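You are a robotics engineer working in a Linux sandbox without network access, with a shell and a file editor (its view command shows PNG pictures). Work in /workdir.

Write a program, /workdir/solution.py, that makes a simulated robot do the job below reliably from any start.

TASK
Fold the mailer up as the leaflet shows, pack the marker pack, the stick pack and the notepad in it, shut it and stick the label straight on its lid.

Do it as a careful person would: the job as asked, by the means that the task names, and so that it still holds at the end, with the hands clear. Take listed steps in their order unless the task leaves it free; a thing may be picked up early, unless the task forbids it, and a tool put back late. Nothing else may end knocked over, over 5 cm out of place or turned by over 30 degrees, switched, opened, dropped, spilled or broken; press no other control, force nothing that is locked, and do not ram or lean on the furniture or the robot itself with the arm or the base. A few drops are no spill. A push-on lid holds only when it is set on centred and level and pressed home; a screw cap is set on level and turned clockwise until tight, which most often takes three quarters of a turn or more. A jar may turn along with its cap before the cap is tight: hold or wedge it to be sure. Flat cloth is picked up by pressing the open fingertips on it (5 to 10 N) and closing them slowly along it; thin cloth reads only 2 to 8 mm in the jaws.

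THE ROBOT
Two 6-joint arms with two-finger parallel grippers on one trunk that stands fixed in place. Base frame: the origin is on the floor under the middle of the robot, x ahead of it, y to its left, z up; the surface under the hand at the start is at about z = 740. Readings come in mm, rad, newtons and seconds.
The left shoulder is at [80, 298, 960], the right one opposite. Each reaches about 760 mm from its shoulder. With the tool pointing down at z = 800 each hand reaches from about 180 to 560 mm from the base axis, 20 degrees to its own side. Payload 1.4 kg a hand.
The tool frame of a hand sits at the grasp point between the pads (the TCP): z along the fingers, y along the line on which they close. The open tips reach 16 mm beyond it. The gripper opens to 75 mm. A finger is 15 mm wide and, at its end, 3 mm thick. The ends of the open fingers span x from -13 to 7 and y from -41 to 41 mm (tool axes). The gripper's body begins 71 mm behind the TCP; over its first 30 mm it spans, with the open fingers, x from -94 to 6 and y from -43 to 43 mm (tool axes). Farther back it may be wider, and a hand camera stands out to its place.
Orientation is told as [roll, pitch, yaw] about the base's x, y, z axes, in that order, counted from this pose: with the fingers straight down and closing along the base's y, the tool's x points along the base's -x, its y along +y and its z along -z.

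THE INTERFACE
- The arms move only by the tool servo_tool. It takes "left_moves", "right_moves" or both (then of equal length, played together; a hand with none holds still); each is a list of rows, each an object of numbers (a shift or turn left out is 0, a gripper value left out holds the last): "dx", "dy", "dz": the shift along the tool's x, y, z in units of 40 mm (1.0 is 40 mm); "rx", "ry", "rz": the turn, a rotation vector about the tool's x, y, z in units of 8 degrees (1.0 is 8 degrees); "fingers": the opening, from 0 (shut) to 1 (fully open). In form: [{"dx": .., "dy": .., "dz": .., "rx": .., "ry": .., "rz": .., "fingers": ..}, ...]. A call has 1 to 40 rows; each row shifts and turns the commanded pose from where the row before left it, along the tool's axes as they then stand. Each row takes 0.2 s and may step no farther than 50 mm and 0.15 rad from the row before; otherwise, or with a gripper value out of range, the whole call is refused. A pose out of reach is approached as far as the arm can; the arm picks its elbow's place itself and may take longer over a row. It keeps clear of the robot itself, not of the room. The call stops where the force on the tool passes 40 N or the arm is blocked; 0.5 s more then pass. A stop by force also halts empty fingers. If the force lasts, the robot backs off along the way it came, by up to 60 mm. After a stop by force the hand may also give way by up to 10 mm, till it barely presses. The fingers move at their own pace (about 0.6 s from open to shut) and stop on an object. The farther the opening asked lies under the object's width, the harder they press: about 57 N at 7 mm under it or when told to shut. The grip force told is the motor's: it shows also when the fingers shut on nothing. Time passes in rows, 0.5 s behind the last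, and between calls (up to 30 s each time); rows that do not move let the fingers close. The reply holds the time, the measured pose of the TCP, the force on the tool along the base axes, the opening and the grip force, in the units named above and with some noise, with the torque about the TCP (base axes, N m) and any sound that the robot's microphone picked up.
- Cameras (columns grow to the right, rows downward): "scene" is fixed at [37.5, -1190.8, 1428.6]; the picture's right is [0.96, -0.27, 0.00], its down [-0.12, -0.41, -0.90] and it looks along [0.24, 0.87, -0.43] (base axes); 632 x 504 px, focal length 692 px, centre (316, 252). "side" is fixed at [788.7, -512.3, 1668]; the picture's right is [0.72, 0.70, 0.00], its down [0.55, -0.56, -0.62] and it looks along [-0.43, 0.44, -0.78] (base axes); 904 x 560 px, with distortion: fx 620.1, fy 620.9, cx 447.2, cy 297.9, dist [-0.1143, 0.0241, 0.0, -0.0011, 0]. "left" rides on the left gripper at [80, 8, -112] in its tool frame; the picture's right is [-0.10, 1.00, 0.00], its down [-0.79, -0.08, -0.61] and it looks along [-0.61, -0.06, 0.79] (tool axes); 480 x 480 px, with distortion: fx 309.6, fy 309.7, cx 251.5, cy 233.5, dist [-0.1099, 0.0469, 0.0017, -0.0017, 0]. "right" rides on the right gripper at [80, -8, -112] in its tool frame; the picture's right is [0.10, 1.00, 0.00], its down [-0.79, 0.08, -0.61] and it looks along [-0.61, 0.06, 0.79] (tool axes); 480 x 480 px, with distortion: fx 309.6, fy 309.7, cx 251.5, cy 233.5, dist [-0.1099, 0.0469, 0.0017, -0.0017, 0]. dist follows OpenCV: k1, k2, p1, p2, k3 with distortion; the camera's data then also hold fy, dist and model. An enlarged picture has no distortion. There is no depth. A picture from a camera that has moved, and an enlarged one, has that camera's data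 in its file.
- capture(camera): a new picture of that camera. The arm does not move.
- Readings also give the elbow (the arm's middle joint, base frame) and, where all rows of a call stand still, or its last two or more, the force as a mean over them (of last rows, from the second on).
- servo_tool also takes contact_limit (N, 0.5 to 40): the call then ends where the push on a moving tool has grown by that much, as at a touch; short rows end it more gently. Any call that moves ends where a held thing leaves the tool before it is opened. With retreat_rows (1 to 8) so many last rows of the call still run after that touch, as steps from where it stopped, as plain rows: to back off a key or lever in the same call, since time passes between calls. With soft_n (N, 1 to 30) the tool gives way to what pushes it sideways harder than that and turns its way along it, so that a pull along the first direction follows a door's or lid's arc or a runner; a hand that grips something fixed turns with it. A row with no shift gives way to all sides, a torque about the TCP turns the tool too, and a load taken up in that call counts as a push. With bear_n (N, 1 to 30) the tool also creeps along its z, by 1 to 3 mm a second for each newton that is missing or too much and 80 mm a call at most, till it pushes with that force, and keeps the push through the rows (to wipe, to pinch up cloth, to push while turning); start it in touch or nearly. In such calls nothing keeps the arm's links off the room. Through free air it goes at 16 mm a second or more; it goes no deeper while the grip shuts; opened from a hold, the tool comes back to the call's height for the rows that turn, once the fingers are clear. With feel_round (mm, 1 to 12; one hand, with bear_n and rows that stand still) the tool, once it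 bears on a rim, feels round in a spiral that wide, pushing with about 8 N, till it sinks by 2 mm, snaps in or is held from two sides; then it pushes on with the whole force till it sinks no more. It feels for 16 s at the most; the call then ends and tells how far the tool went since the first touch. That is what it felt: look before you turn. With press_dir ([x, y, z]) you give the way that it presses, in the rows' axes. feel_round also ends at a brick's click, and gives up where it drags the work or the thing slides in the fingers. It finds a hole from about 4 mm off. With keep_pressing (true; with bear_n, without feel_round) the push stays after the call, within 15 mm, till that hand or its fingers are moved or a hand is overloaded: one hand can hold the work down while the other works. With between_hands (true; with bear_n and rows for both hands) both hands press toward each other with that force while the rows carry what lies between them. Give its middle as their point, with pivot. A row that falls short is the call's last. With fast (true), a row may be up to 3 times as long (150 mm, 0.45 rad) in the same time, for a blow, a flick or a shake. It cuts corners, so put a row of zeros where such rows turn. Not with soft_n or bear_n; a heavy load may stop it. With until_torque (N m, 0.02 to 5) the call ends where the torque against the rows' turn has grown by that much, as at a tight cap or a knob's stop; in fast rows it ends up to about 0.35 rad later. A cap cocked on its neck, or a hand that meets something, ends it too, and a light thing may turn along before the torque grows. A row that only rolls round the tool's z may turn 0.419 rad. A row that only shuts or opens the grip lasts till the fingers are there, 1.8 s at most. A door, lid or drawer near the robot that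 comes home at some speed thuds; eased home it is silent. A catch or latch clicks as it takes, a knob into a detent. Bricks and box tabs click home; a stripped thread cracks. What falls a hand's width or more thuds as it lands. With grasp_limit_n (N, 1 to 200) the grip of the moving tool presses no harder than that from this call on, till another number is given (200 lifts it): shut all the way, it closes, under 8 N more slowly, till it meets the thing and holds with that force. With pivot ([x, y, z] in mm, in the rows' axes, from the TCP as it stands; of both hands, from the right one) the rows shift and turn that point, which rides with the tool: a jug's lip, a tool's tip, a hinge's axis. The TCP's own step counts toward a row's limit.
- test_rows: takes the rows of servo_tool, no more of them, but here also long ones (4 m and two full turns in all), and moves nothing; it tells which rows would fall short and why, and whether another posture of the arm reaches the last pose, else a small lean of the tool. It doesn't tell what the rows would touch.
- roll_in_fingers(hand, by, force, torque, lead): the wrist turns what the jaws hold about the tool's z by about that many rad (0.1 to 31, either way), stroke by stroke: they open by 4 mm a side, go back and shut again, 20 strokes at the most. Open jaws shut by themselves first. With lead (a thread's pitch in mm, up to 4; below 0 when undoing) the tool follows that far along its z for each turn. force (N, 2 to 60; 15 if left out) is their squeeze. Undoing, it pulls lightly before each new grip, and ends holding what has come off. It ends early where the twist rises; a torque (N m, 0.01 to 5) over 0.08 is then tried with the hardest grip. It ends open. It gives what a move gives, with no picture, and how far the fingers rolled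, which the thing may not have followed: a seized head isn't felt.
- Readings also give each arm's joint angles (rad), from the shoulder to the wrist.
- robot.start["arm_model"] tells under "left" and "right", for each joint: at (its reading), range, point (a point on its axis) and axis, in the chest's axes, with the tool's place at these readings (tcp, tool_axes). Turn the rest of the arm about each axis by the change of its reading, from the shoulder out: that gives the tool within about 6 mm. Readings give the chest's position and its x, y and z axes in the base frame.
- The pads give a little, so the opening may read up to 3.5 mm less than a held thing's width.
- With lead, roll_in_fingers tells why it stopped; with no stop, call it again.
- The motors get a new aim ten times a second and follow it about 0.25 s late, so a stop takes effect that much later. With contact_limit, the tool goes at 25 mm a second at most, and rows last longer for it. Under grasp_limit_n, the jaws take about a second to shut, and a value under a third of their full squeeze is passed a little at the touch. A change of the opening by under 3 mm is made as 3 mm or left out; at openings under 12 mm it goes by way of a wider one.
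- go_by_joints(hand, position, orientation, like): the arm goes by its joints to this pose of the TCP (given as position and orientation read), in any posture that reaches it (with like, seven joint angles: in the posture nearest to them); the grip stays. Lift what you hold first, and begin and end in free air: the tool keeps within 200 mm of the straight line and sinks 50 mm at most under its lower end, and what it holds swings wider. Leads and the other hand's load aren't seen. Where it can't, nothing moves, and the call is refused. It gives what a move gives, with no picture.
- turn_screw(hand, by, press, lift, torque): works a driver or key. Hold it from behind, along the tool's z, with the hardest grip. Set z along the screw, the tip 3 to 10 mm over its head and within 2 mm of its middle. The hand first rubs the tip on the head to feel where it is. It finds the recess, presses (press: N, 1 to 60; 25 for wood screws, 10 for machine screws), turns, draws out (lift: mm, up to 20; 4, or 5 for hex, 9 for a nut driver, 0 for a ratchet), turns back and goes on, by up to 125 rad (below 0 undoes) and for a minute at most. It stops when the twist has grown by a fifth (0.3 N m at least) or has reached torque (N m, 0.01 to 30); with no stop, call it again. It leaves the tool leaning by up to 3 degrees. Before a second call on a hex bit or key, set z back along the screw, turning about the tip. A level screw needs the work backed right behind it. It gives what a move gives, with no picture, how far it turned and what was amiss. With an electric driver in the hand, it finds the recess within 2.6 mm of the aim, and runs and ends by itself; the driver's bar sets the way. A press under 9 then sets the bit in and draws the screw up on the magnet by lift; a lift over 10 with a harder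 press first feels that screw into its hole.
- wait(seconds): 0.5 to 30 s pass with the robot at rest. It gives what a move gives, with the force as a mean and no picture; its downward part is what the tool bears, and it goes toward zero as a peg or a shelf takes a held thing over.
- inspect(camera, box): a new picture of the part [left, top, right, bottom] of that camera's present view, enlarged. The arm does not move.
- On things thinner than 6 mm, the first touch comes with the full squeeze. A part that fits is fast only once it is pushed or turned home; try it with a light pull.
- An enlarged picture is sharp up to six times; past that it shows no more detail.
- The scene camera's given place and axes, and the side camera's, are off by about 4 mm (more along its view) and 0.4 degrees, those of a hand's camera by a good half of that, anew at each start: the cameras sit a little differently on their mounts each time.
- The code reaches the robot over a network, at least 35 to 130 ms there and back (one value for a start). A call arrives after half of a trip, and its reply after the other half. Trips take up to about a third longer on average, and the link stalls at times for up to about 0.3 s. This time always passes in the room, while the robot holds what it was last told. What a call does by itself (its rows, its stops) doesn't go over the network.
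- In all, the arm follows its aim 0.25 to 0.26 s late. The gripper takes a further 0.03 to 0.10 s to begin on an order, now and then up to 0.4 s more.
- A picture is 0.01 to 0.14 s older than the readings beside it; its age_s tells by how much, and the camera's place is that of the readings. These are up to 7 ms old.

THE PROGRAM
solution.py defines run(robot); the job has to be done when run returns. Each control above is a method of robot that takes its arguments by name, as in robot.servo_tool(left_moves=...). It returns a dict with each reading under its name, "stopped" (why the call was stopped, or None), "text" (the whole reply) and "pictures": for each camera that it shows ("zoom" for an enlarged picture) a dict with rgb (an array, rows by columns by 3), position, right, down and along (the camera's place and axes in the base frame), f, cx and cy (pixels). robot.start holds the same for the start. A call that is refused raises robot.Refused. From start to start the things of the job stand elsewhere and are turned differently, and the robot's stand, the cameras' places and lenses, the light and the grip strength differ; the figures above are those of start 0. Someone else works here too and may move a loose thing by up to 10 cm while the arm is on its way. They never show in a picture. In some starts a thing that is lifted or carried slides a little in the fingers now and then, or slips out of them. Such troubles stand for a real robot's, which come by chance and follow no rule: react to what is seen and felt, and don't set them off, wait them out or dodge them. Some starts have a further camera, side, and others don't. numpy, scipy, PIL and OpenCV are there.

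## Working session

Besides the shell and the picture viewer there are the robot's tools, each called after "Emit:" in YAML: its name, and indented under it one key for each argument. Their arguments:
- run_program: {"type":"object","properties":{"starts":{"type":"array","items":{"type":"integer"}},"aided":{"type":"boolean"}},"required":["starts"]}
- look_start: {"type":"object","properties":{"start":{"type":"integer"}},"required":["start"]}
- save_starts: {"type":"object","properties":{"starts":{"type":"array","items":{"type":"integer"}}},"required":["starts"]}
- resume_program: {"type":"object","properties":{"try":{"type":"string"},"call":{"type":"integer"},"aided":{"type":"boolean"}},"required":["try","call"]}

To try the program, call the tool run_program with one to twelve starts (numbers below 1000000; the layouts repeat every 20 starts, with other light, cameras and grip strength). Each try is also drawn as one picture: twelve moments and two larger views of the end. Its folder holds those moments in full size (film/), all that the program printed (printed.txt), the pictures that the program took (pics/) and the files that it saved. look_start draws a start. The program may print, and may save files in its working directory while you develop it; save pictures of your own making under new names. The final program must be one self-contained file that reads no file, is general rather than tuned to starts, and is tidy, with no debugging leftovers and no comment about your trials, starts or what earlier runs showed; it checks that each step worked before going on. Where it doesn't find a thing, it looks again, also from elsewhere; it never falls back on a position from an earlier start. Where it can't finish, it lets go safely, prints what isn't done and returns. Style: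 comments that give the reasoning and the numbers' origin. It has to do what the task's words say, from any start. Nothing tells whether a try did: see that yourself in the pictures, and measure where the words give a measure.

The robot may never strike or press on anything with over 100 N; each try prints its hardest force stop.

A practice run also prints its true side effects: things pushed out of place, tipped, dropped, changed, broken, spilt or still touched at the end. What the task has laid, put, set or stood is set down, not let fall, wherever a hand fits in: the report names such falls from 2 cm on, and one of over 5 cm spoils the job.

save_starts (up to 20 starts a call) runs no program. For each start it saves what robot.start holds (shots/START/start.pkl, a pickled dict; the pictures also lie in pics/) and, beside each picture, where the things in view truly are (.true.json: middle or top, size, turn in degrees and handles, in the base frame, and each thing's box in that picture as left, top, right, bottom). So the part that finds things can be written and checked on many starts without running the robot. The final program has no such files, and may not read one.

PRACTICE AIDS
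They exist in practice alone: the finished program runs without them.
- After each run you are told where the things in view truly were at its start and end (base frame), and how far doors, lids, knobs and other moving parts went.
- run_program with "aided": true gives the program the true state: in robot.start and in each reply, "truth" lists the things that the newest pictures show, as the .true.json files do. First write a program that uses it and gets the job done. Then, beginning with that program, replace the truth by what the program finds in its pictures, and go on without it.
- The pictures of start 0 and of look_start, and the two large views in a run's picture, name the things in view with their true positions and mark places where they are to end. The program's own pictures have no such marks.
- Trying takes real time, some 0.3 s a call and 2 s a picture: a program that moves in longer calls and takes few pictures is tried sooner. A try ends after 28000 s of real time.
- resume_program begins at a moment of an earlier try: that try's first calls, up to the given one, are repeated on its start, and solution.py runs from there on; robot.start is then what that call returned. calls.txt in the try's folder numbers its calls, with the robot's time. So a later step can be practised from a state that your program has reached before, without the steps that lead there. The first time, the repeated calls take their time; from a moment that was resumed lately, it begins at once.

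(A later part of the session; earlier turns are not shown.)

```bash
cd /workdir && ls && wc -l src/*.py
```

```text
__pycache__
c1.py
c2.py
cal.pkl
calib0.py
dump.py
exp.py
k1.py
last.sh
lay.py
lays.py
log.txt
mk.sh
mkx.sh
off.py
pics
rect.py
runs
sheet.py
shots
solution.py
src
start0
t1.py
v
  250 src/a_geo.py
  201 src/b_motion.py
   88 src/c_room.py
   72 src/dev.py
   33 src/dev2.py
  198 src/e_fold.py
  118 src/f_steps.py
  163 src/g_lid.py
   60 src/x_arm.py
   20 src/x_base.py
   24 src/x_kin.py
 1227 total
```

```bash
cd /workdir && cat src/a_geo.py src/b_motion.py
```

```text
import functools
import itertools
import re

import cv2
import numpy as np
from scipy import ndimage
from scipy.optimize import least_squares
from scipy.spatial.distance import cdist
from scipy.spatial.transform import Rotation

X, Y, Z = np.eye(3)
TABLE = 740.0                          # height of the table top
DOWN = np.diag([-1.0, 1.0, -1.0])      # tool axes at roll = pitch = yaw = 0
OTHER = {'left': 'right', 'right': 'left'}


def vec(*values):
    return np.array(values, float)


def unit(v):
    return v / np.linalg.norm(v)


def cos(degrees):
    return np.cos(np.radians(degrees))


def sin(degrees):
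    return np.sin(np.radians(degrees))


def turn(axis, degrees=None):
    """Rotation matrix about an axis, or of a rotation vector in rad."""
    axis = np.asarray(axis, float)
    return cv2.Rodrigues(axis if degrees is None else unit(axis) * np.radians(degrees))[0]


def turn_vector(rotation):
    return Rotation.from_matrix(rotation).as_rotvec()


def wrap(degrees):
    return (degrees + 180) % 360 - 180


# ---------------------------------------------------------------- the mailer

CARD = 3.0      # thickness; the creases turn about the middle of the card


def _both_halves(half):
    return half + [(-x, y) for x, y in half[::-1]]


def _panels():
    """The flat blank as measured in pictures from above: name -> (parent, point on the crease,
    crease axis, outline). The origin is the middle of the base, y points to the lid, and a
    positive angle lifts a panel off the table. A trailing + or - tells the side in x."""
    panels = {
        'base': (None, None, None, _both_halves([(103.4, -64.5), (103.4, 64)])),
        'front': ('base', (0, -64.5), -X, _both_halves([(100.5, -64.5), (100.5, -128.8)])),
        'back': ('base', (0, 64), X, _both_halves([(100.5, 64), (100.5, 129)])),
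        'lid': ('back', (0, 129), X, _both_halves([(92.5, 129), (92.5, 253.8)])),
        'flap': ('lid', (0, 253.8), X, _both_halves(
            [(87.7, 253.8), (87.7, 293), (85, 303), (78, 310.5), (68, 313.2)]))}
    ear = [(100.5, 67.2), (157, 67.2), (160.5, 71), (160.5, 111.5), (135, 124.5), (100.5, 126.8)]
    sides = {
        'front ear': ('front', ear[0][0], [(x, -y) for x, y in ear]),
        'back ear': ('back', ear[0][0], ear),
        'outer': ('base', 103.4, [(103.4, -65.6), (169, -65.6), (169, 65.6), (103.4, 65.6)]),
        'top': ('outer', 169, [(169, -62), (175.6, -62), (175.6, 62), (169, 62)]),
        'inner': ('top', 175.6, [(175.6, -62), (239.3, -59.5), (239.3, 59.5), (175.6, 62)]),
        'wing': ('lid', 92.5, [(92.5, 131), (102.6, 134.8), (116, 143.2), (129.3, 158.2),
                               (139.3, 171.5), (148.3, 185.5), (148.3, 228), (92.5, 247.5)])}
    for sign, mark in ((1, '+'), (-1, '-')):
        for name, (parent, crease, outline) in sides.items():
            panels[name + mark] = (parent + mark if parent in sides else parent, (sign * crease, 0),
                                   -sign * Y, [(sign * x, y) for x, y in outline])
    return panels


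PANELS = _panels()


def named(part, side):
    return part + ('+' if side > 0 else '-')


class Mailer:
    """Where the mailer stands and how far each crease is folded, in degrees."""

    worked = ()         # panels that the fingers are meant to touch

    def __init__(self, x, y, yaw, folds=None):
        self.x, self.y, self.yaw = x, y, yaw
        self.folds = dict.fromkeys(PANELS, 0.0) | (folds or {})

    def but(self, folds):
        return Mailer(self.x, self.y, self.yaw, self.folds | folds)

    def without(self, *panels):
        box = self.but({})
        box.worked = panels
        return box

    @property
    def axes(self):
        return turn(Z, self.yaw)

    def at(self, x, y, z=0.0):
        """A point of the mailer's frame (z from the table up) in the base frame."""
        return vec(self.x, self.y, TABLE) + self.axes @ vec(x, y, z)

    def local(self, points):
        return (points - self.at(0, 0)) @ self.axes

    def frames(self):
        """For each panel (R, t): R @ (x, y, 0) + t is where its flat point (x, y) now is."""
        frames = {'base': (self.axes, self.at(0, 0, CARD / 2))}
        for name, (parent, point, axis, _) in PANELS.items():
            if parent:
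                (rot, shift), own, point = frames[parent], turn(axis, self.folds[name]), vec(*point, 0)
                frames[name] = rot @ own, shift + rot @ (point - own @ point)
        return frames


# ------------------------------------------------------------------ the arms

MOVING = [0, 1, 3, 4, 5, 6]      # of the seven joints that are read, the third is fixed
# How hard each joint holds its aim (N m/rad), from how far it gives under a known push.
STIFFNESS = vec(300, 330, 300, 15, 13, 7)
# How far friction keeps each joint behind its aim, from the readings after free moves.
FRICTION = np.radians([0.1, 0.28, 0.25, 1.1, 0.9, 0.95])


def _beads(a, b, radius_a, radius_b):
    """Spheres (x, y, z, radius) that fill a tapered rod."""
    count = int(np.linalg.norm(np.subtract(b, a)) / max(6, 0.7 * min(radius_a, radius_b))) + 2
    return np.linspace([*a, radius_a], [*b, radius_b], count)


@functools.cache
def gripper_spheres(side, gap):
    """The gripper in its tool frame: two triangular blades, the body and the camera."""
    parts = [_beads((-82, y, -86), (-6, y, -86), 15, 15) for y in (-30, 0, 30)]
    for s in (-1, 1):
        y = s * gap / 2
        parts += [_beads((tip, y + 2 * s, 13), (root, y + 13 * s, -68), 3, 13)
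                  for tip, root in ((3, -5), (-3, -42), (-4, -80))]
    camera = (92, 8 if side == 'left' else -8, -123)
    return np.vstack(parts + [_beads((-14, 0, -135), camera, 8, 8), [[*camera, 20]]])


class Chain:
    """Kinematics of one arm, from the model that the robot gives at the start."""

    def __init__(self, start, side):
        model, chest = start['arm_model'][side], vec(*start['chest position'])
        self.side, self.load = side, np.zeros((0, 4))        # load: spheres of what the jaws carry
        self.zero = vec(*model['at'])[MOVING]
        self.limits = np.array(model['range'])[MOVING]
        self.points = np.array(model['point'])[MOVING] + chest
        self.axes = np.array([unit(vec(*model['axis'][i])) for i in MOVING])
        self.tcp = vec(*model['tcp']) + chest
        self.tool = Rotation.from_matrix(np.array(model['tool_axes']).T).as_matrix()

    def links(self, q):
        rot, shift, points, axes = np.eye(3), np.zeros(3), [], []
        for point, axis, angle in zip(self.points, self.axes, q - self.zero):
            points.append(rot @ point + shift)
            axes.append(rot @ axis)
            own = turn(axis * angle)
            rot, shift = rot @ own, shift + rot @ (point - own @ point)
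        return rot @ self.tcp + shift, rot @ self.tool, np.array(points), np.array(axes)

    def pose(self, q):
        return self.links(q)[:2]

    def solve(self, position, rotation, q):
        """Joint angles near q for a pose, and the miss in mm (a radian counts as 200 mm)."""
        for _ in range(60):
            p, rot, points, axes = self.links(q)
            error = np.r_[position - p, 200 * cv2.Rodrigues(rotation @ rot.T)[0].ravel()]
            if np.abs(error).max() < 0.02:
                break
            jac = np.r_[np.cross(axes, p - points).T, 200 * axes.T]
            step = np.linalg.solve(jac.T @ jac + 25 * np.eye(6), jac.T @ error)
            q = np.clip(q + step * min(1, 0.4 / np.abs(step).max()), *self.limits.T)
        return q, np.linalg.norm(error)

    def give(self, q, point, force):
        """How far the joints give when the tool pushes with this force at this point."""
        _, _, points, axes = self.links(q)
        return np.cross(axes, point - points) @ force / 1000 / STIFFNESS

    def spheres(self, q, gap):
        """The whole arm as spheres: gripper, roll motor, wrist motor and bracket, both links."""
        p, rot, points, axes = self.links(q)
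        hand = np.vstack([self.load, gripper_spheres(self.side, 5 * int(np.ceil(max(gap, 0) / 5)))])
        hand[:, :3] = hand[:, :3] @ rot.T + p
        wrist = p + rot @ vec(-44, 0, -166)
        outward = unit(points[4] - wrist)
        # The forearm is cranked: it starts 60 mm beside the elbow and is 245 mm long.
        crank = points[3] + turn(axes[2], 13.8) @ unit(points[2] - points[3]) * 245
        return np.vstack([hand, _beads(p + rot @ vec(-44, 0, -120), wrist, 32, 32),
                          _beads(wrist, wrist + 55 * outward, 35, 37), _beads(wrist + 35 * outward, points[3], 36, 45),
                          _beads(points[3], crank, 38, 38), _beads(points[2], points[1], 38, 38)])


def sphere_gap(a, b):
    return (cdist(a[:, :3], b[:, :3]) - a[:, None, 3] - b[None, :, 3]).min()


def outline_distance(points, outline):
    """Distance of 2-D points from a convex outline; 0 inside it."""
    a = np.array(outline, float)
    edge = np.roll(a, -1, 0) - a
    rel = points[:, None] - a
    along = np.clip((rel * edge).sum(2) / (edge * edge).sum(1), 0, 1)
    side = edge[:, 0] * rel[..., 1] - edge[:, 1] * rel[..., 0]
    outside = (side > 0).any(1) & (side < 0).any(1)
    return np.linalg.norm(rel - along[..., None] * edge, axis=2).min(1) * outside


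def panel_gaps(spheres, mailer):
    gaps = {}
    for name, (rot, shift) in mailer.frames().items():
        if name in mailer.worked:
            continue
        local = (spheres[:, :3] - shift) @ rot
        gaps[name] = (np.hypot(outline_distance(local[:, :2], PANELS[name][3]), local[:, 2])
                      - spheres[:, 3] - CARD / 2).min()
    return gaps




class Block:
    """A box-shaped thing that stands on the table; its first size lies along the heading yaw."""

    def __init__(self, x, y, yaw, size):
        self.x, self.y, self.yaw, self.size = x, y, yaw, vec(*size)

    axes, at, local = Mailer.axes, Mailer.at, Mailer.local

    def gap(self, spheres):
        beyond = np.abs(self.local(spheres[:, :3]) - self.size[2] / 2 * Z) - self.size / 2
        return (np.linalg.norm(np.maximum(beyond, 0), axis=1) - spheres[:, 3]).min()
class Aim:
    """A place for one hand: the tool has the axes `rot`, its fingers are `gap` mm apart, and the
    end of one finger (`finger` = -1 or 1 along the tool's y; 0 is midway between the two) is at
    `at`. The hand pushes with the force `push`, at a point that lies `lever` from that end.
    `box` is the mailer as it will then stand, where the hand has changed it on the way."""

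    def __init__(self, at, rot, gap=0.0, finger=0, push=(0, 0, 0), lever=(0, 0, 0), box=None):
        self.at, self.rot, self.gap, self.finger, self.box = np.array(at, float), rot, gap, finger, box
        self.push, self.lever = np.array(push, float), np.array(lever, float)

    def but(self, by=(0, 0, 0), **changes):
        new = Aim(**(vars(self) | changes))
        new.at = new.at + by
        return new

    @property
    def tcp(self):
        return self.at - self.rot @ vec(0, self.finger * max(self.gap, 0) / 2, 16)

    def seen_from(self, finger):
        return self.but(self.rot[:, 1] * (finger - self.finger) * max(self.gap, 0) / 2, finger=finger)

    def toward(self, goal, share):
        own = self.seen_from(goal.finger)
        mix = lambda a, b: a + share * (b - a)
        rot = own.rot @ turn(share * turn_vector(own.rot.T @ goal.rot))
        return Aim(mix(own.at, goal.at), rot, mix(own.gap, goal.gap), goal.finger, mix(own.push, goal.push),
                   mix(own.lever, goal.lever))


class Arm:
    """One arm: what it was last told, what it reads, and how its readings are off."""

    def __init__(self, start, side):
        self.side, self.chain = side, Chain(start, side)
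        self.offset = np.zeros(6)        # true joint angles minus those read
        self.shift = np.zeros(3)         # what the offsets leave over at the present work
        self.read(start)
        self.rest()

    def read(self, reply):
        get = lambda name: reply[f'{self.side}_{name}']
        self.reading = vec(*get('position')), Rotation.from_euler('xyz', get('orientation')).as_matrix() @ DOWN
        self.q = vec(*get('joint angles'))[MOVING]
        self.force, self.gap = vec(*get('force')), get('opening')

    def rest(self, gap=None):
        """At the start, and after a stop, the command lies where the tool is."""
        self.told, self.aim = self.reading, self.here().but(gap=self.gap if gap is None else gap)
        self.wanted, self.drag = self.joints_for(self.aim, self.q)[0], np.zeros(6)

    def true_pose(self):
        q, _ = self.chain.solve(*self.reading, self.q)
        position, rot = self.chain.pose(q + self.offset)
        return position + self.shift, rot

    def here(self, finger=0):
        position, rot = self.true_pose()
        return Aim(position + 16 * rot[:, 2], rot, self.gap).seen_from(finger)

    def joints_for(self, aim, near=None):
        """Joint angles for an aim and their miss: near the given ones if that reaches it, else
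        from a half-bent arm that points at the aim."""
        found = [] if near is None else [self.chain.solve(aim.tcp - self.shift, aim.rot, near)]
        if not found or found[0][1] > 1:
            way = aim.at - self.chain.points[0]
            q = np.r_[np.arctan2(way[1], way[0]) * self.chain.axes[0, 2], np.radians([35, 100, 45, 90, 0])]
            found.append(self.chain.solve(aim.tcp - self.shift, aim.rot, q))
        return min(found, key=lambda result: round(result[1] / 3))

    def postures(self, aims):
        """For each aim the joint angles as they stand and as they are told, which differ under a
        push; None if an aim is out of reach."""
        postures, q = [], None
        low, high = self.chain.limits.T
        for aim in aims:
            q, miss = self.joints_for(aim, q)
            asked = q + self.chain.give(q, aim.at + aim.lever, aim.push)
            if miss > 1 or (asked < low + 0.05).any() or (asked > high - 0.05).any():
                return None
            postures.append((q, asked))
        return postures

    def room(self, aims):
        """Spheres of all that the arm fills at these aims. The robot keeps the told poses apart."""
        return np.vstack([self.chain.spheres(q, aim.gap) for aim, pair in zip(aims, self.postures(aims) or [])
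                          for q in pair[:1 + aim.push.any()]] + [self.chain.spheres(self.joints_for(aims[0])[0], aims[0].gap)])

    def between(self, start, goal):
        """Aims up to a goal, at most 30 mm apart. The tool turns as it does when the joints turn
        evenly, so it never passes the end of the wrist's range."""
        q0, q1 = self.joints_for(start)[0], self.joints_for(goal)[0]
        count = int(max(np.abs(q1 - q0).max() / 0.13, np.linalg.norm(goal.tcp - start.tcp) / 30)) + 1
        aims = []
        for share in np.arange(1, count) / count:
            rot = self.chain.pose(q0 + share * (q1 - q0))[1]
            aims.append(Aim(start.tcp + share * (goal.tcp - start.tcp) + 16 * rot[:, 2], rot,
                            start.gap + share * (goal.gap - start.gap)))
        return aims + [goal]

    def spheres(self):
        return self.chain.spheres(self.q + self.offset, self.gap)

    def command(self, aim):
        """The pose to ask for. It lies beyond the aim by what the soft joints give under the push
        and by what friction holds each one back in the way that it is turning."""
        q, _ = self.joints_for(aim, self.wanted)
        self.drag, self.wanted = np.clip(self.drag + 2 * (q - self.wanted), -FRICTION, FRICTION), q
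        asked = q - self.offset + self.drag + self.chain.give(q, aim.at + aim.lever, aim.push)
        return self.chain.pose(np.clip(asked, *self.chain.limits.T))


def _rows_needed(a, b, step, degrees):
    return max(1, int(np.ceil(max(np.linalg.norm(b[0] - a[0]) / step,
                                  np.degrees(np.linalg.norm(turn_vector(a[1].T @ b[1]))) / degrees) - 1e-6)))


class Rig:
    """The robot, moved by aims in the true base frame."""

    def __init__(self, robot):
        self.robot = robot
        self.arms = {side: Arm(robot.start, side) for side in OTHER}
        self.reply, self.clicks = robot.start, 0

    def take(self, reply):
        self.reply = reply
        self.clicks += reply['text'].count('click')
        for arm in self.arms.values():
            arm.read(reply)
        return reply

    def move(self, paths, step=40, degrees=7.5, carrying=False, **options):
        """Leads each hand through its list of aims; lists for both hands are played together.
        step and degrees are the most that an aim advances in a row of 0.2 s."""
        paths = {side: [path] if isinstance(path, Aim) else list(path) for side, path in paths.items()}
        arms = {side: self.arms[side] for side in paths}
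        rows, heading_for = {side: [] for side in paths}, []
        for index in range(max(map(len, paths.values()))):
            goals = {side: path[min(index, len(path) - 1)] for side, path in paths.items()}
            count = max(_rows_needed((arms[side].aim.tcp, arms[side].aim.rot), (goal.tcp, goal.rot), step, degrees)
                        for side, goal in goals.items())
            for share in np.arange(1, count + 1) / count:
                ends = {}
                for side, arm in arms.items():
                    aim = arm.aim.toward(goals[side], share)
                    ends[side] = arm.command(aim), aim.gap
                # A change of push moves the command as well: keep that within a row's limits.
                parts = max(_rows_needed(arms[side].told, pose, max(min(45, 1.3 * step), 10), 8.2)
                            for side, (pose, _) in ends.items())
                for side, (pose, gap) in ends.items():
                    rows[side] += self._rows(arms[side].told, pose, parts, gap)
                    arms[side].told = pose
                heading_for += [index] * parts
            for side, arm in arms.items():
                arm.aim = goals[side]
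        for first in range(0, len(next(iter(rows.values()))), 40):
            self.take(self.robot.servo_tool(**{f'{side}_moves': own[first:first + 40]
                                               for side, own in rows.items()}, **options))
            stop = self.reply['stopped']
            if stop:
                # A stop sets the commands of both hands to where they are: the idle one bears down again.
                idle = {side: arm.aim for side, arm in self.arms.items() if side not in paths and arm.aim.push.any()}
                for arm in self.arms.values():
                    arm.rest(arm.aim.gap)
                row = re.search(r'row (\d+)', self.reply['text'])
                if idle:
                    self.move(idle, step=15)
                if carrying or 'left the tool' not in stop or not row:
                    return False
                # Card that glides out of the jaws is no mishap.
                index = heading_for[first + int(row[1]) - 1]
                return self.move({side: path[min(index, len(path) - 1):] for side, path in paths.items()},
                                 step, degrees, **options)
        return True

    @staticmethod
    def _rows(start, end, count, gap):
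        spin = turn_vector(start[1].T @ end[1]) / count
        rows = []
        for i in range(count):
            shift = (start[1] @ turn(spin * i)).T @ (end[0] - start[0]) / count
            values = [*shift / 40, *np.degrees(spin) / 8, np.clip(gap / 75, 0, 1)]
            rows.append(dict(zip(('dx', 'dy', 'dz', 'rx', 'ry', 'rz', 'fingers'), map(float, values))))
        return rows

    def go(self, side, *aims, **options):
        return self.move({side: aims}, **options)

    def wait(self, seconds):
        self.take(self.robot.wait(seconds=seconds))

    def touch(self, side, aim, depth=14, force=6):
        """Lowers the fingers in 2 mm steps from the aim till they bear on something. Returns the
        aim at that height, or None. The force reading holds up to 5 N of joint friction."""
        arm = self.arms[side]
        for down in range(0, depth + 1, 2):
            self.go(side, aim.but(-down * Z), step=15)
            if arm.force[2] > force:
                return aim.but(at=vec(*aim.at[:2], arm.here(aim.finger).at[2] + 0.08 * arm.force[2]))
        return None
```

```bash
cd /workdir && cat src/c_room.py src/e_fold.py
```

```text
# ------------------------------------------------------- finding room to move

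CHEST = (130, 370, 870, 930)      # the plate that carries the arms: front, half width, bottom, top


def tool_axes(closing, pointing):
    z = unit(pointing)
    y = unit(closing - z * (closing @ z))
    return np.column_stack([np.cross(y, z), y, z])


def leaning(toward, degrees):
    """A direction that points down and leans by so many degrees toward a level one."""
    return sin(degrees) * toward - cos(degrees) * Z


class Room:
    """What stands on the table, and ways for an arm between it."""

    def __init__(self, rig):
        self.rig = rig
        self.box = None
        self.things = {}        # name -> Block
        self.holding = {}       # side -> the aim at which that hand holds the mailer

    def gap(self, spheres, boxes):
        """The least distance of an arm from the table, the chest, the things and the mailer in
        each of these states."""
        x, y, z, r = spheres.T
        hand = z < TABLE + 300
        chest = np.linalg.norm(np.maximum(0, [x - CHEST[0], abs(y) - CHEST[1], CHEST[2] - z, z - CHEST[3]]), axis=0) - r
        gaps = [(z - r).min() - TABLE, chest[:-12].min()]
        if hand.any():
            gaps += [min(panel_gaps(spheres[hand], box).values()) for box in boxes]
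            gaps += [thing.gap(spheres[hand]) for thing in self.things.values()]
        return min(gaps)

    def clearance(self, side, aims, boxes=(), other=None, touching=45):
        """The least gap at these aims, the last mm of the fingers aside; -inf out of reach. From
        the spheres of the other arm the robot itself keeps some 15 mm."""
        arm = self.rig.arms[side]
        postures = arm.postures(aims)
        if postures is None:
            return -np.inf
        gaps = []
        for aim, (q, asked) in zip(aims, postures):
            spheres = arm.chain.spheres(q, aim.gap)
            gaps.append(self.gap(spheres[(spheres[:, :3] - aim.at) @ aim.rot[:, 2] < -touching] if touching else spheres,
                                 [aim.box] if aim.box and touching else boxes))
            if other is not None:
                told = [arm.chain.spheres(asked, aim.gap)] if aim.push.any() else []
                gaps.append(sphere_gap(np.vstack([spheres] + told), other) - 15)
        return min(gaps)

    def park(self, side, gap=None):
        """A place out to the hand's own side, above all that stands on the table."""
        arm = self.rig.arms[side]
        return Aim((290, 330 if side == 'left' else -330, TABLE + 170), DOWN, arm.aim.gap if gap is None else gap)

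    @staticmethod
    def in_way(idle, arm, aims):
        return any(sphere_gap(arm.chain.spheres(arm.joints_for(aim)[0], aim.gap), idle.spheres()) < 30 for aim in aims)

    def travel(self, side, goal, margin=14, make_way=True):
        """Takes a hand through free air to a goal: straight, over the top or by way of its own
        side, whichever comes first with that margin, or else has the most room."""
        arm, other = self.rig.arms[side], self.rig.arms[OTHER[side]]
        start, park = arm.aim.but(push=0 * Z), self.park(side, goal.gap)
        up = lambda aim, height: aim.but(max(0, TABLE + height - aim.at[2]) * Z)
        front = lambda aim: aim.but(-60 * X + 30 * Z)
        ways = [[], [up(start, 90), up(goal, 90)], [up(start, 150), up(goal, 150)], [front(start), front(goal)],
                [park], [up(start, 130), park, up(goal, 130)], [front(start), park, front(goal)],
                [up(start, 270), up(goal, 270)], [park, up(goal, 270)], [up(start, 270), park]]
        if make_way and other.side not in self.holding and self.in_way(other, arm, arm.between(start, goal)):
            self.travel(other.side, self.park(other.side), make_way=False)
        others, best = other.spheres(), (-np.inf, None)
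        ends = min(margin, *[self.clearance(side, [aim], [self.box], others, 0) - 2 for aim in (start, goal)])
        for way in ways:
            path = [aim for a, b in zip([start] + way, way + [goal]) for aim in arm.between(a, b)]
            room = self.clearance(side, path, [self.box], others, 0)
            if room > best[0] or best[1] is None:
                best = room, path
            if room >= ends:
                break
        self.travelled = best[0], ways.index(way)
        return self.rig.move({side: best[1]})


# ------------------------------------------------------------------- folding

HAND = {-1: 'left', 1: 'right'}       # the hand on each side of the mailer's x
SIGN = {'left': -1, 'right': 1}
SETTING = 8                           # seconds that a crease takes to set while it is held


class Crease:
    """The crease of a panel where it now lies: `out` points along the unfolded panel and `up` is
    the side that it folds to. `along` picks a place on the crease, as on the flat blank."""

    def __init__(self, box, name, along):
        parent, point, axis, _ = PANELS[name]
        rot, shift = box.frames()[parent]
        self.origin = rot @ (vec(*point, 0) * (1 - abs(axis)) + along * abs(axis)) + shift
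        self.axis, self.up = rot @ axis, rot[:, 2]
        self.out = np.cross(self.up, self.axis)

    def radial(self, angle):
        return cos(angle) * self.out + sin(angle) * self.up

    def at(self, angle, radius):
        return self.origin + radius * self.radial(angle)

    def force(self, angle, inward, onward=0.0):
        return onward * self.radial(angle + 90) - inward * self.radial(angle)

    def angle(self, point):
        return np.degrees(np.arctan2((point - self.origin) @ self.up, (point - self.origin) @ self.out))

    def radius(self, point):
        return np.linalg.norm(np.cross(point - self.origin, self.axis))


class Folder:
    def __init__(self, rig, room):
        self.rig, self.room = rig, room
        self.holding = room.holding

    @property
    def box(self):
        return self.room.box

    def best(self, side, plans, boxes=(), others=None):
        """Of several lists of aims for one job, the one with the most room."""
        rooms = [self.room.clearance(side, plan, boxes, others) for plan in plans]
        return plans[int(np.argmax(rooms))], max(rooms)

    def hold(self, side, spots, work, boxes=(), force=24, sideways=0 * Z):
        """Presses the mailer on the table with shut fingers at one of these spots, leaning away
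        from the aims `work` of the other hand."""
        box, other = self.box, self.rig.arms[OTHER[side]].room(work)

        def aim(x, y, lean, way, camera):
            rot = box.axes @ turn(vec(sin(way), -cos(way), 0), lean) @ turn(Z, camera - 180) @ DOWN
            return Aim(box.at(x, y, CARD), rot, push=sideways - force * Z)

        def worth(choice):      # 25 mm are room enough; an upright hand presses more steadily
            return min(self.room.clearance(side, [aim(*choice)], [box, *boxes], other), 25) - choice[2] / 10

        leans = [(0, 0), *itertools.product((20, 38), range(0, 360, 45))]
        choice = max((vec(*spot, *lean, camera) for spot in spots for lean in leans for camera in range(180, 361, 45)), key=worth)
        for _ in range(2):
            choice = max((choice + vec(0, 0, 6, 16, 16) * (0, 0, *step) for step in itertools.product((0, -1, 1), repeat=3)), key=worth)
        self.held_room = worth(choice) + choice[2] / 10
        aim = aim(*choice).but(push=0 * Z)
        self.room.travel(side, aim.but(25 * Z))
        self.press({side: aim}, force)

    def let_go(self, *sides):
        aims = {side: self.holding.pop(side).but(push=0 * Z) for side in sides}
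        self.rig.move({side: [aim.but(4 * Z), aim.but(30 * Z)] for side, aim in aims.items()}, step=20)

    def pad(self, crease, lean, finger, pitch=0.0):
        """Tool axes that turn the pad of one finger toward the crease, the tip ahead. A pitch
        along the crease, away from the robot, lengthens the reach."""
        rot = tool_axes(finger * crease.out, leaning(-crease.out, lean))
        rot = tool_axes(finger * crease.out, cos(pitch) * rot[:, 2] + sin(pitch) * np.sign(crease.axis[0]) * crease.axis)
        return rot

    def peel_path(self, crease, length, push, finger, top=28, gap=75):
        rot = self.pad(crease, 6 if gap > 60 else 10, finger)
        at = lambda angle, radius, *force: Aim(crease.at(angle, radius) - CARD / 2 * Z, rot, gap, finger,
                                               crease.force(angle, *force))
        return [at(0, length + 10, 0), at(0, length, min(push, 8), -6), at(0, length, push, -5), at(0, length, push),
                *[at(angle, length, push, push / 4) for angle in np.linspace(0, top, int(top / 14) + 1)[1:]]]

    def fold_path(self, crease, length, start, end, finger, gap=75, pitch=0):
        """Wedges the pad under the raised edge, which rides 12 mm above the tip, and goes on with
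        the tip on the panel's face."""
        aims = []
        for angle in [start, *range(int(start) + 12, end, 14), end]:
            rot = self.pad(crease, np.interp(angle, (60, 120), (24, 10)), finger, np.interp(angle, (30, 90), (0, pitch)))
            at = crease.at(angle, length) + 12 * rot[:, 2] if angle < 66 else crease.at(angle, length - 14)
            at[2] = max(at[2], TABLE + 3)
            aims.append(Aim(at + CARD / 2 * crease.radial(angle - 90), rot, np.interp(angle, (90, 140), (gap, min(gap, 55))), finger,
                            crease.force(angle, np.interp(angle, (30, 65), (3, 0)), 2)))
        return [aims[0].but(15 * crease.out, push=0 * Z)] + aims

    def lift_path(self, crease, finger):
        """Wedges the pad under a side flap's peeled edge and pushes the flap upright. It curls on
        the way, so the tip draws in."""
        def aim(angle, radius, lean, push):
            return Aim(crease.at(angle, radius), self.pad(crease, lean, finger), 75, finger, crease.force(angle, push, push))
        return [aim(0.5, 152, 26, 0), aim(0.5, 128, 26, 2), aim(10, 122, 26, 1.5), aim(25, 116, 26, 1), aim(45, 108, 22, 1),
                aim(65, 98, 15, 1), aim(82, 90, 8, 1)]

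    def peel(self, side, path, crease, against=0.0, seconds=3):
        """Lifts an edge off the table by the friction of a pad that pushes against it."""
        rig, holder = self.rig, OTHER[side]
        self.room.travel(side, path[0].but(20 * Z))
        floor = rig.touch(side, path[0].but(5 * Z), force=7)
        if floor is None:
            return
        path = [aim.but(floor.at - path[0].at) for aim in path]
        held = self.holding[holder]
        rig.go(side, path[1], step=8)
        rig.move({side: path[2], holder: held.but(push=held.push + against * crease.out)}, step=10)
        rig.move({side: path[3:], holder: [held.but(push=held.push + against * crease.out * (aim.push @ crease.out) / (path[2].push @ crease.out)) for aim in path[3:]]}, step=10)
        rig.wait(seconds)
        clear = path[-1].but(12 * crease.out, push=0 * Z)
        rig.move({side: [clear, clear.but(at=path[0].at + 12 * crease.out + max(12, 0.6 * (clear.at[2] - TABLE)) * Z)], holder: held}, step=20)

    def press(self, aims, force):
        """Brings fingertips that stand over the card down on it with this force. The height is
        known to about 5 mm and an arm gives 1 mm for 2.5 N, so that goes in steps."""
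        self.rig.move({side: aim.but(-3 * Z) for side, aim in aims.items()}, step=15)
        for _ in range(2):
            self.rig.move({side: aim.but(push=-force * Z) for side, aim in aims.items()}, step=15)
            aims = {side: aim.but(np.clip((self.rig.arms[side].force[2] - force) / 2.5, -4, 4) * Z)
                    for side, aim in aims.items()}
        self.holding |= {side: aim.but(push=-force * Z) for side, aim in aims.items()}

    def slide(self, poses, spots):
        """Slides the blank through these poses under a fingertip of each hand."""
        rig, force = self.rig, 10
        rot = turn(Y, -15) @ DOWN
        aims = {side: Aim(self.box.at(*spot, CARD), rot) for side, spot in spots.items()}
        for side, aim in aims.items():
            self.room.travel(side, aim.but(25 * Z))
        self.press(aims, force)
        paths = {}
        for side, spot in spots.items():
            held = self.holding[side]
            shifts = [pose.at(*spot) - self.box.at(*spot) for pose in poses]
            ways = np.diff([0 * Z] + shifts, axis=0)
            paths[side] = [held.but(shift, push=held.push + 0.3 * force * way / max(np.linalg.norm(way), 3))
                           for shift, way in zip(shifts, ways)]
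            self.holding[side] = paths[side][-1]
        rig.move(paths, step=15)
        self.let_go(*spots)

    def twist_path(self, crease, radius, angles, slant, finger):
        """The jaws hold a panel at this radius and turn it. They point along the crease, downward,
        slanted toward the crease by so many degrees."""
        along = crease.axis * -np.sign(crease.axis[2] or 1)
        aims = []
        for angle in angles:
            rot = tool_axes(finger * crease.radial(angle + 90), cos(slant) * along - sin(slant) * crease.radial(angle))
            aims.append(Aim(crease.at(angle, radius) + 16 * rot[:, 2], rot, -10))
        return aims

    def raise_path(self, sign, start, end, last=37):
        """The jaws hold a standing back ear and turn it, and with it the back wall, about the
        wall's crease. The tool ends at the tilt `last`; past 40 degrees its camera would meet the
        front wall."""
        aims = []
        for angle in np.linspace(start, end, int((end - start) / 8) + 2):
            box = self.box.but({'back': angle})
            tcp = Crease(box, named('back ear', sign), 104).at(92, 42)
            rot = tool_axes(-box.axes[:, 0], leaning(box.axes[:, 1], last + angle - end))
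            aims.append(Aim(tcp + 16 * rot[:, 2] + 12 * box.axes[:, 1] * (angle > start), rot, -10, push=-3 * Z * (angle > start)))
        return aims

    def roll_path(self, sign):
        """The back of the inner finger curls a side flap and tips it over the ears while the outer
        finger raises its outer wall; then the inner finger turns the inner wall down. The tool ends
        tilted so far that the edge of its body, 87 mm behind the tips, can press on the roll."""
        box = self.box
        outward, ahead = sign * box.axes[:, 0], box.axes[:, 1]

        def aim(x, z, lean, pitch, gap, push=0.0):
            rot = turn(ahead, sign * lean) @ tool_axes(-box.axes[:, 0], leaning(ahead, pitch))
            return Aim(box.at(sign * x, 34, z), rot, gap, sign, -push * outward)

        return [aim(245, 34, 45, 40, 10), aim(212, 42, 45, 40, 10, 1), aim(180, 66, 45, 42, 20, 1), aim(149, 90, 45, 46, 36, 1),
                aim(108, 101, 45, 50, 46, 1), aim(78, 98, 45, 50, 52, 2), aim(62, 85, 40, 50, 60, 2), aim(57, 66, 22, 50, 54, 1),
                aim(61, 50, 5, 50, 46), aim(70, 38, 0, 50, 36), aim(84, 31, 0, 50, 22), aim(94, 29, 0, 50, 13)]

    def bear(self, side, aim, force, tries=6):
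        """Goes on down from an aim, 2 mm at most a step, till the hand bears with this force."""
        arm = self.rig.arms[side]
        for share in np.minimum(1, -aim.push[2] / force + np.arange(1, tries + 1) / 3):
            aim = aim.but(np.clip((arm.force[2] + aim.push[2]) / 4, -2, 2) * Z, push=-share * force * Z)
            self.rig.go(side, aim, step=6)
        return aim
```

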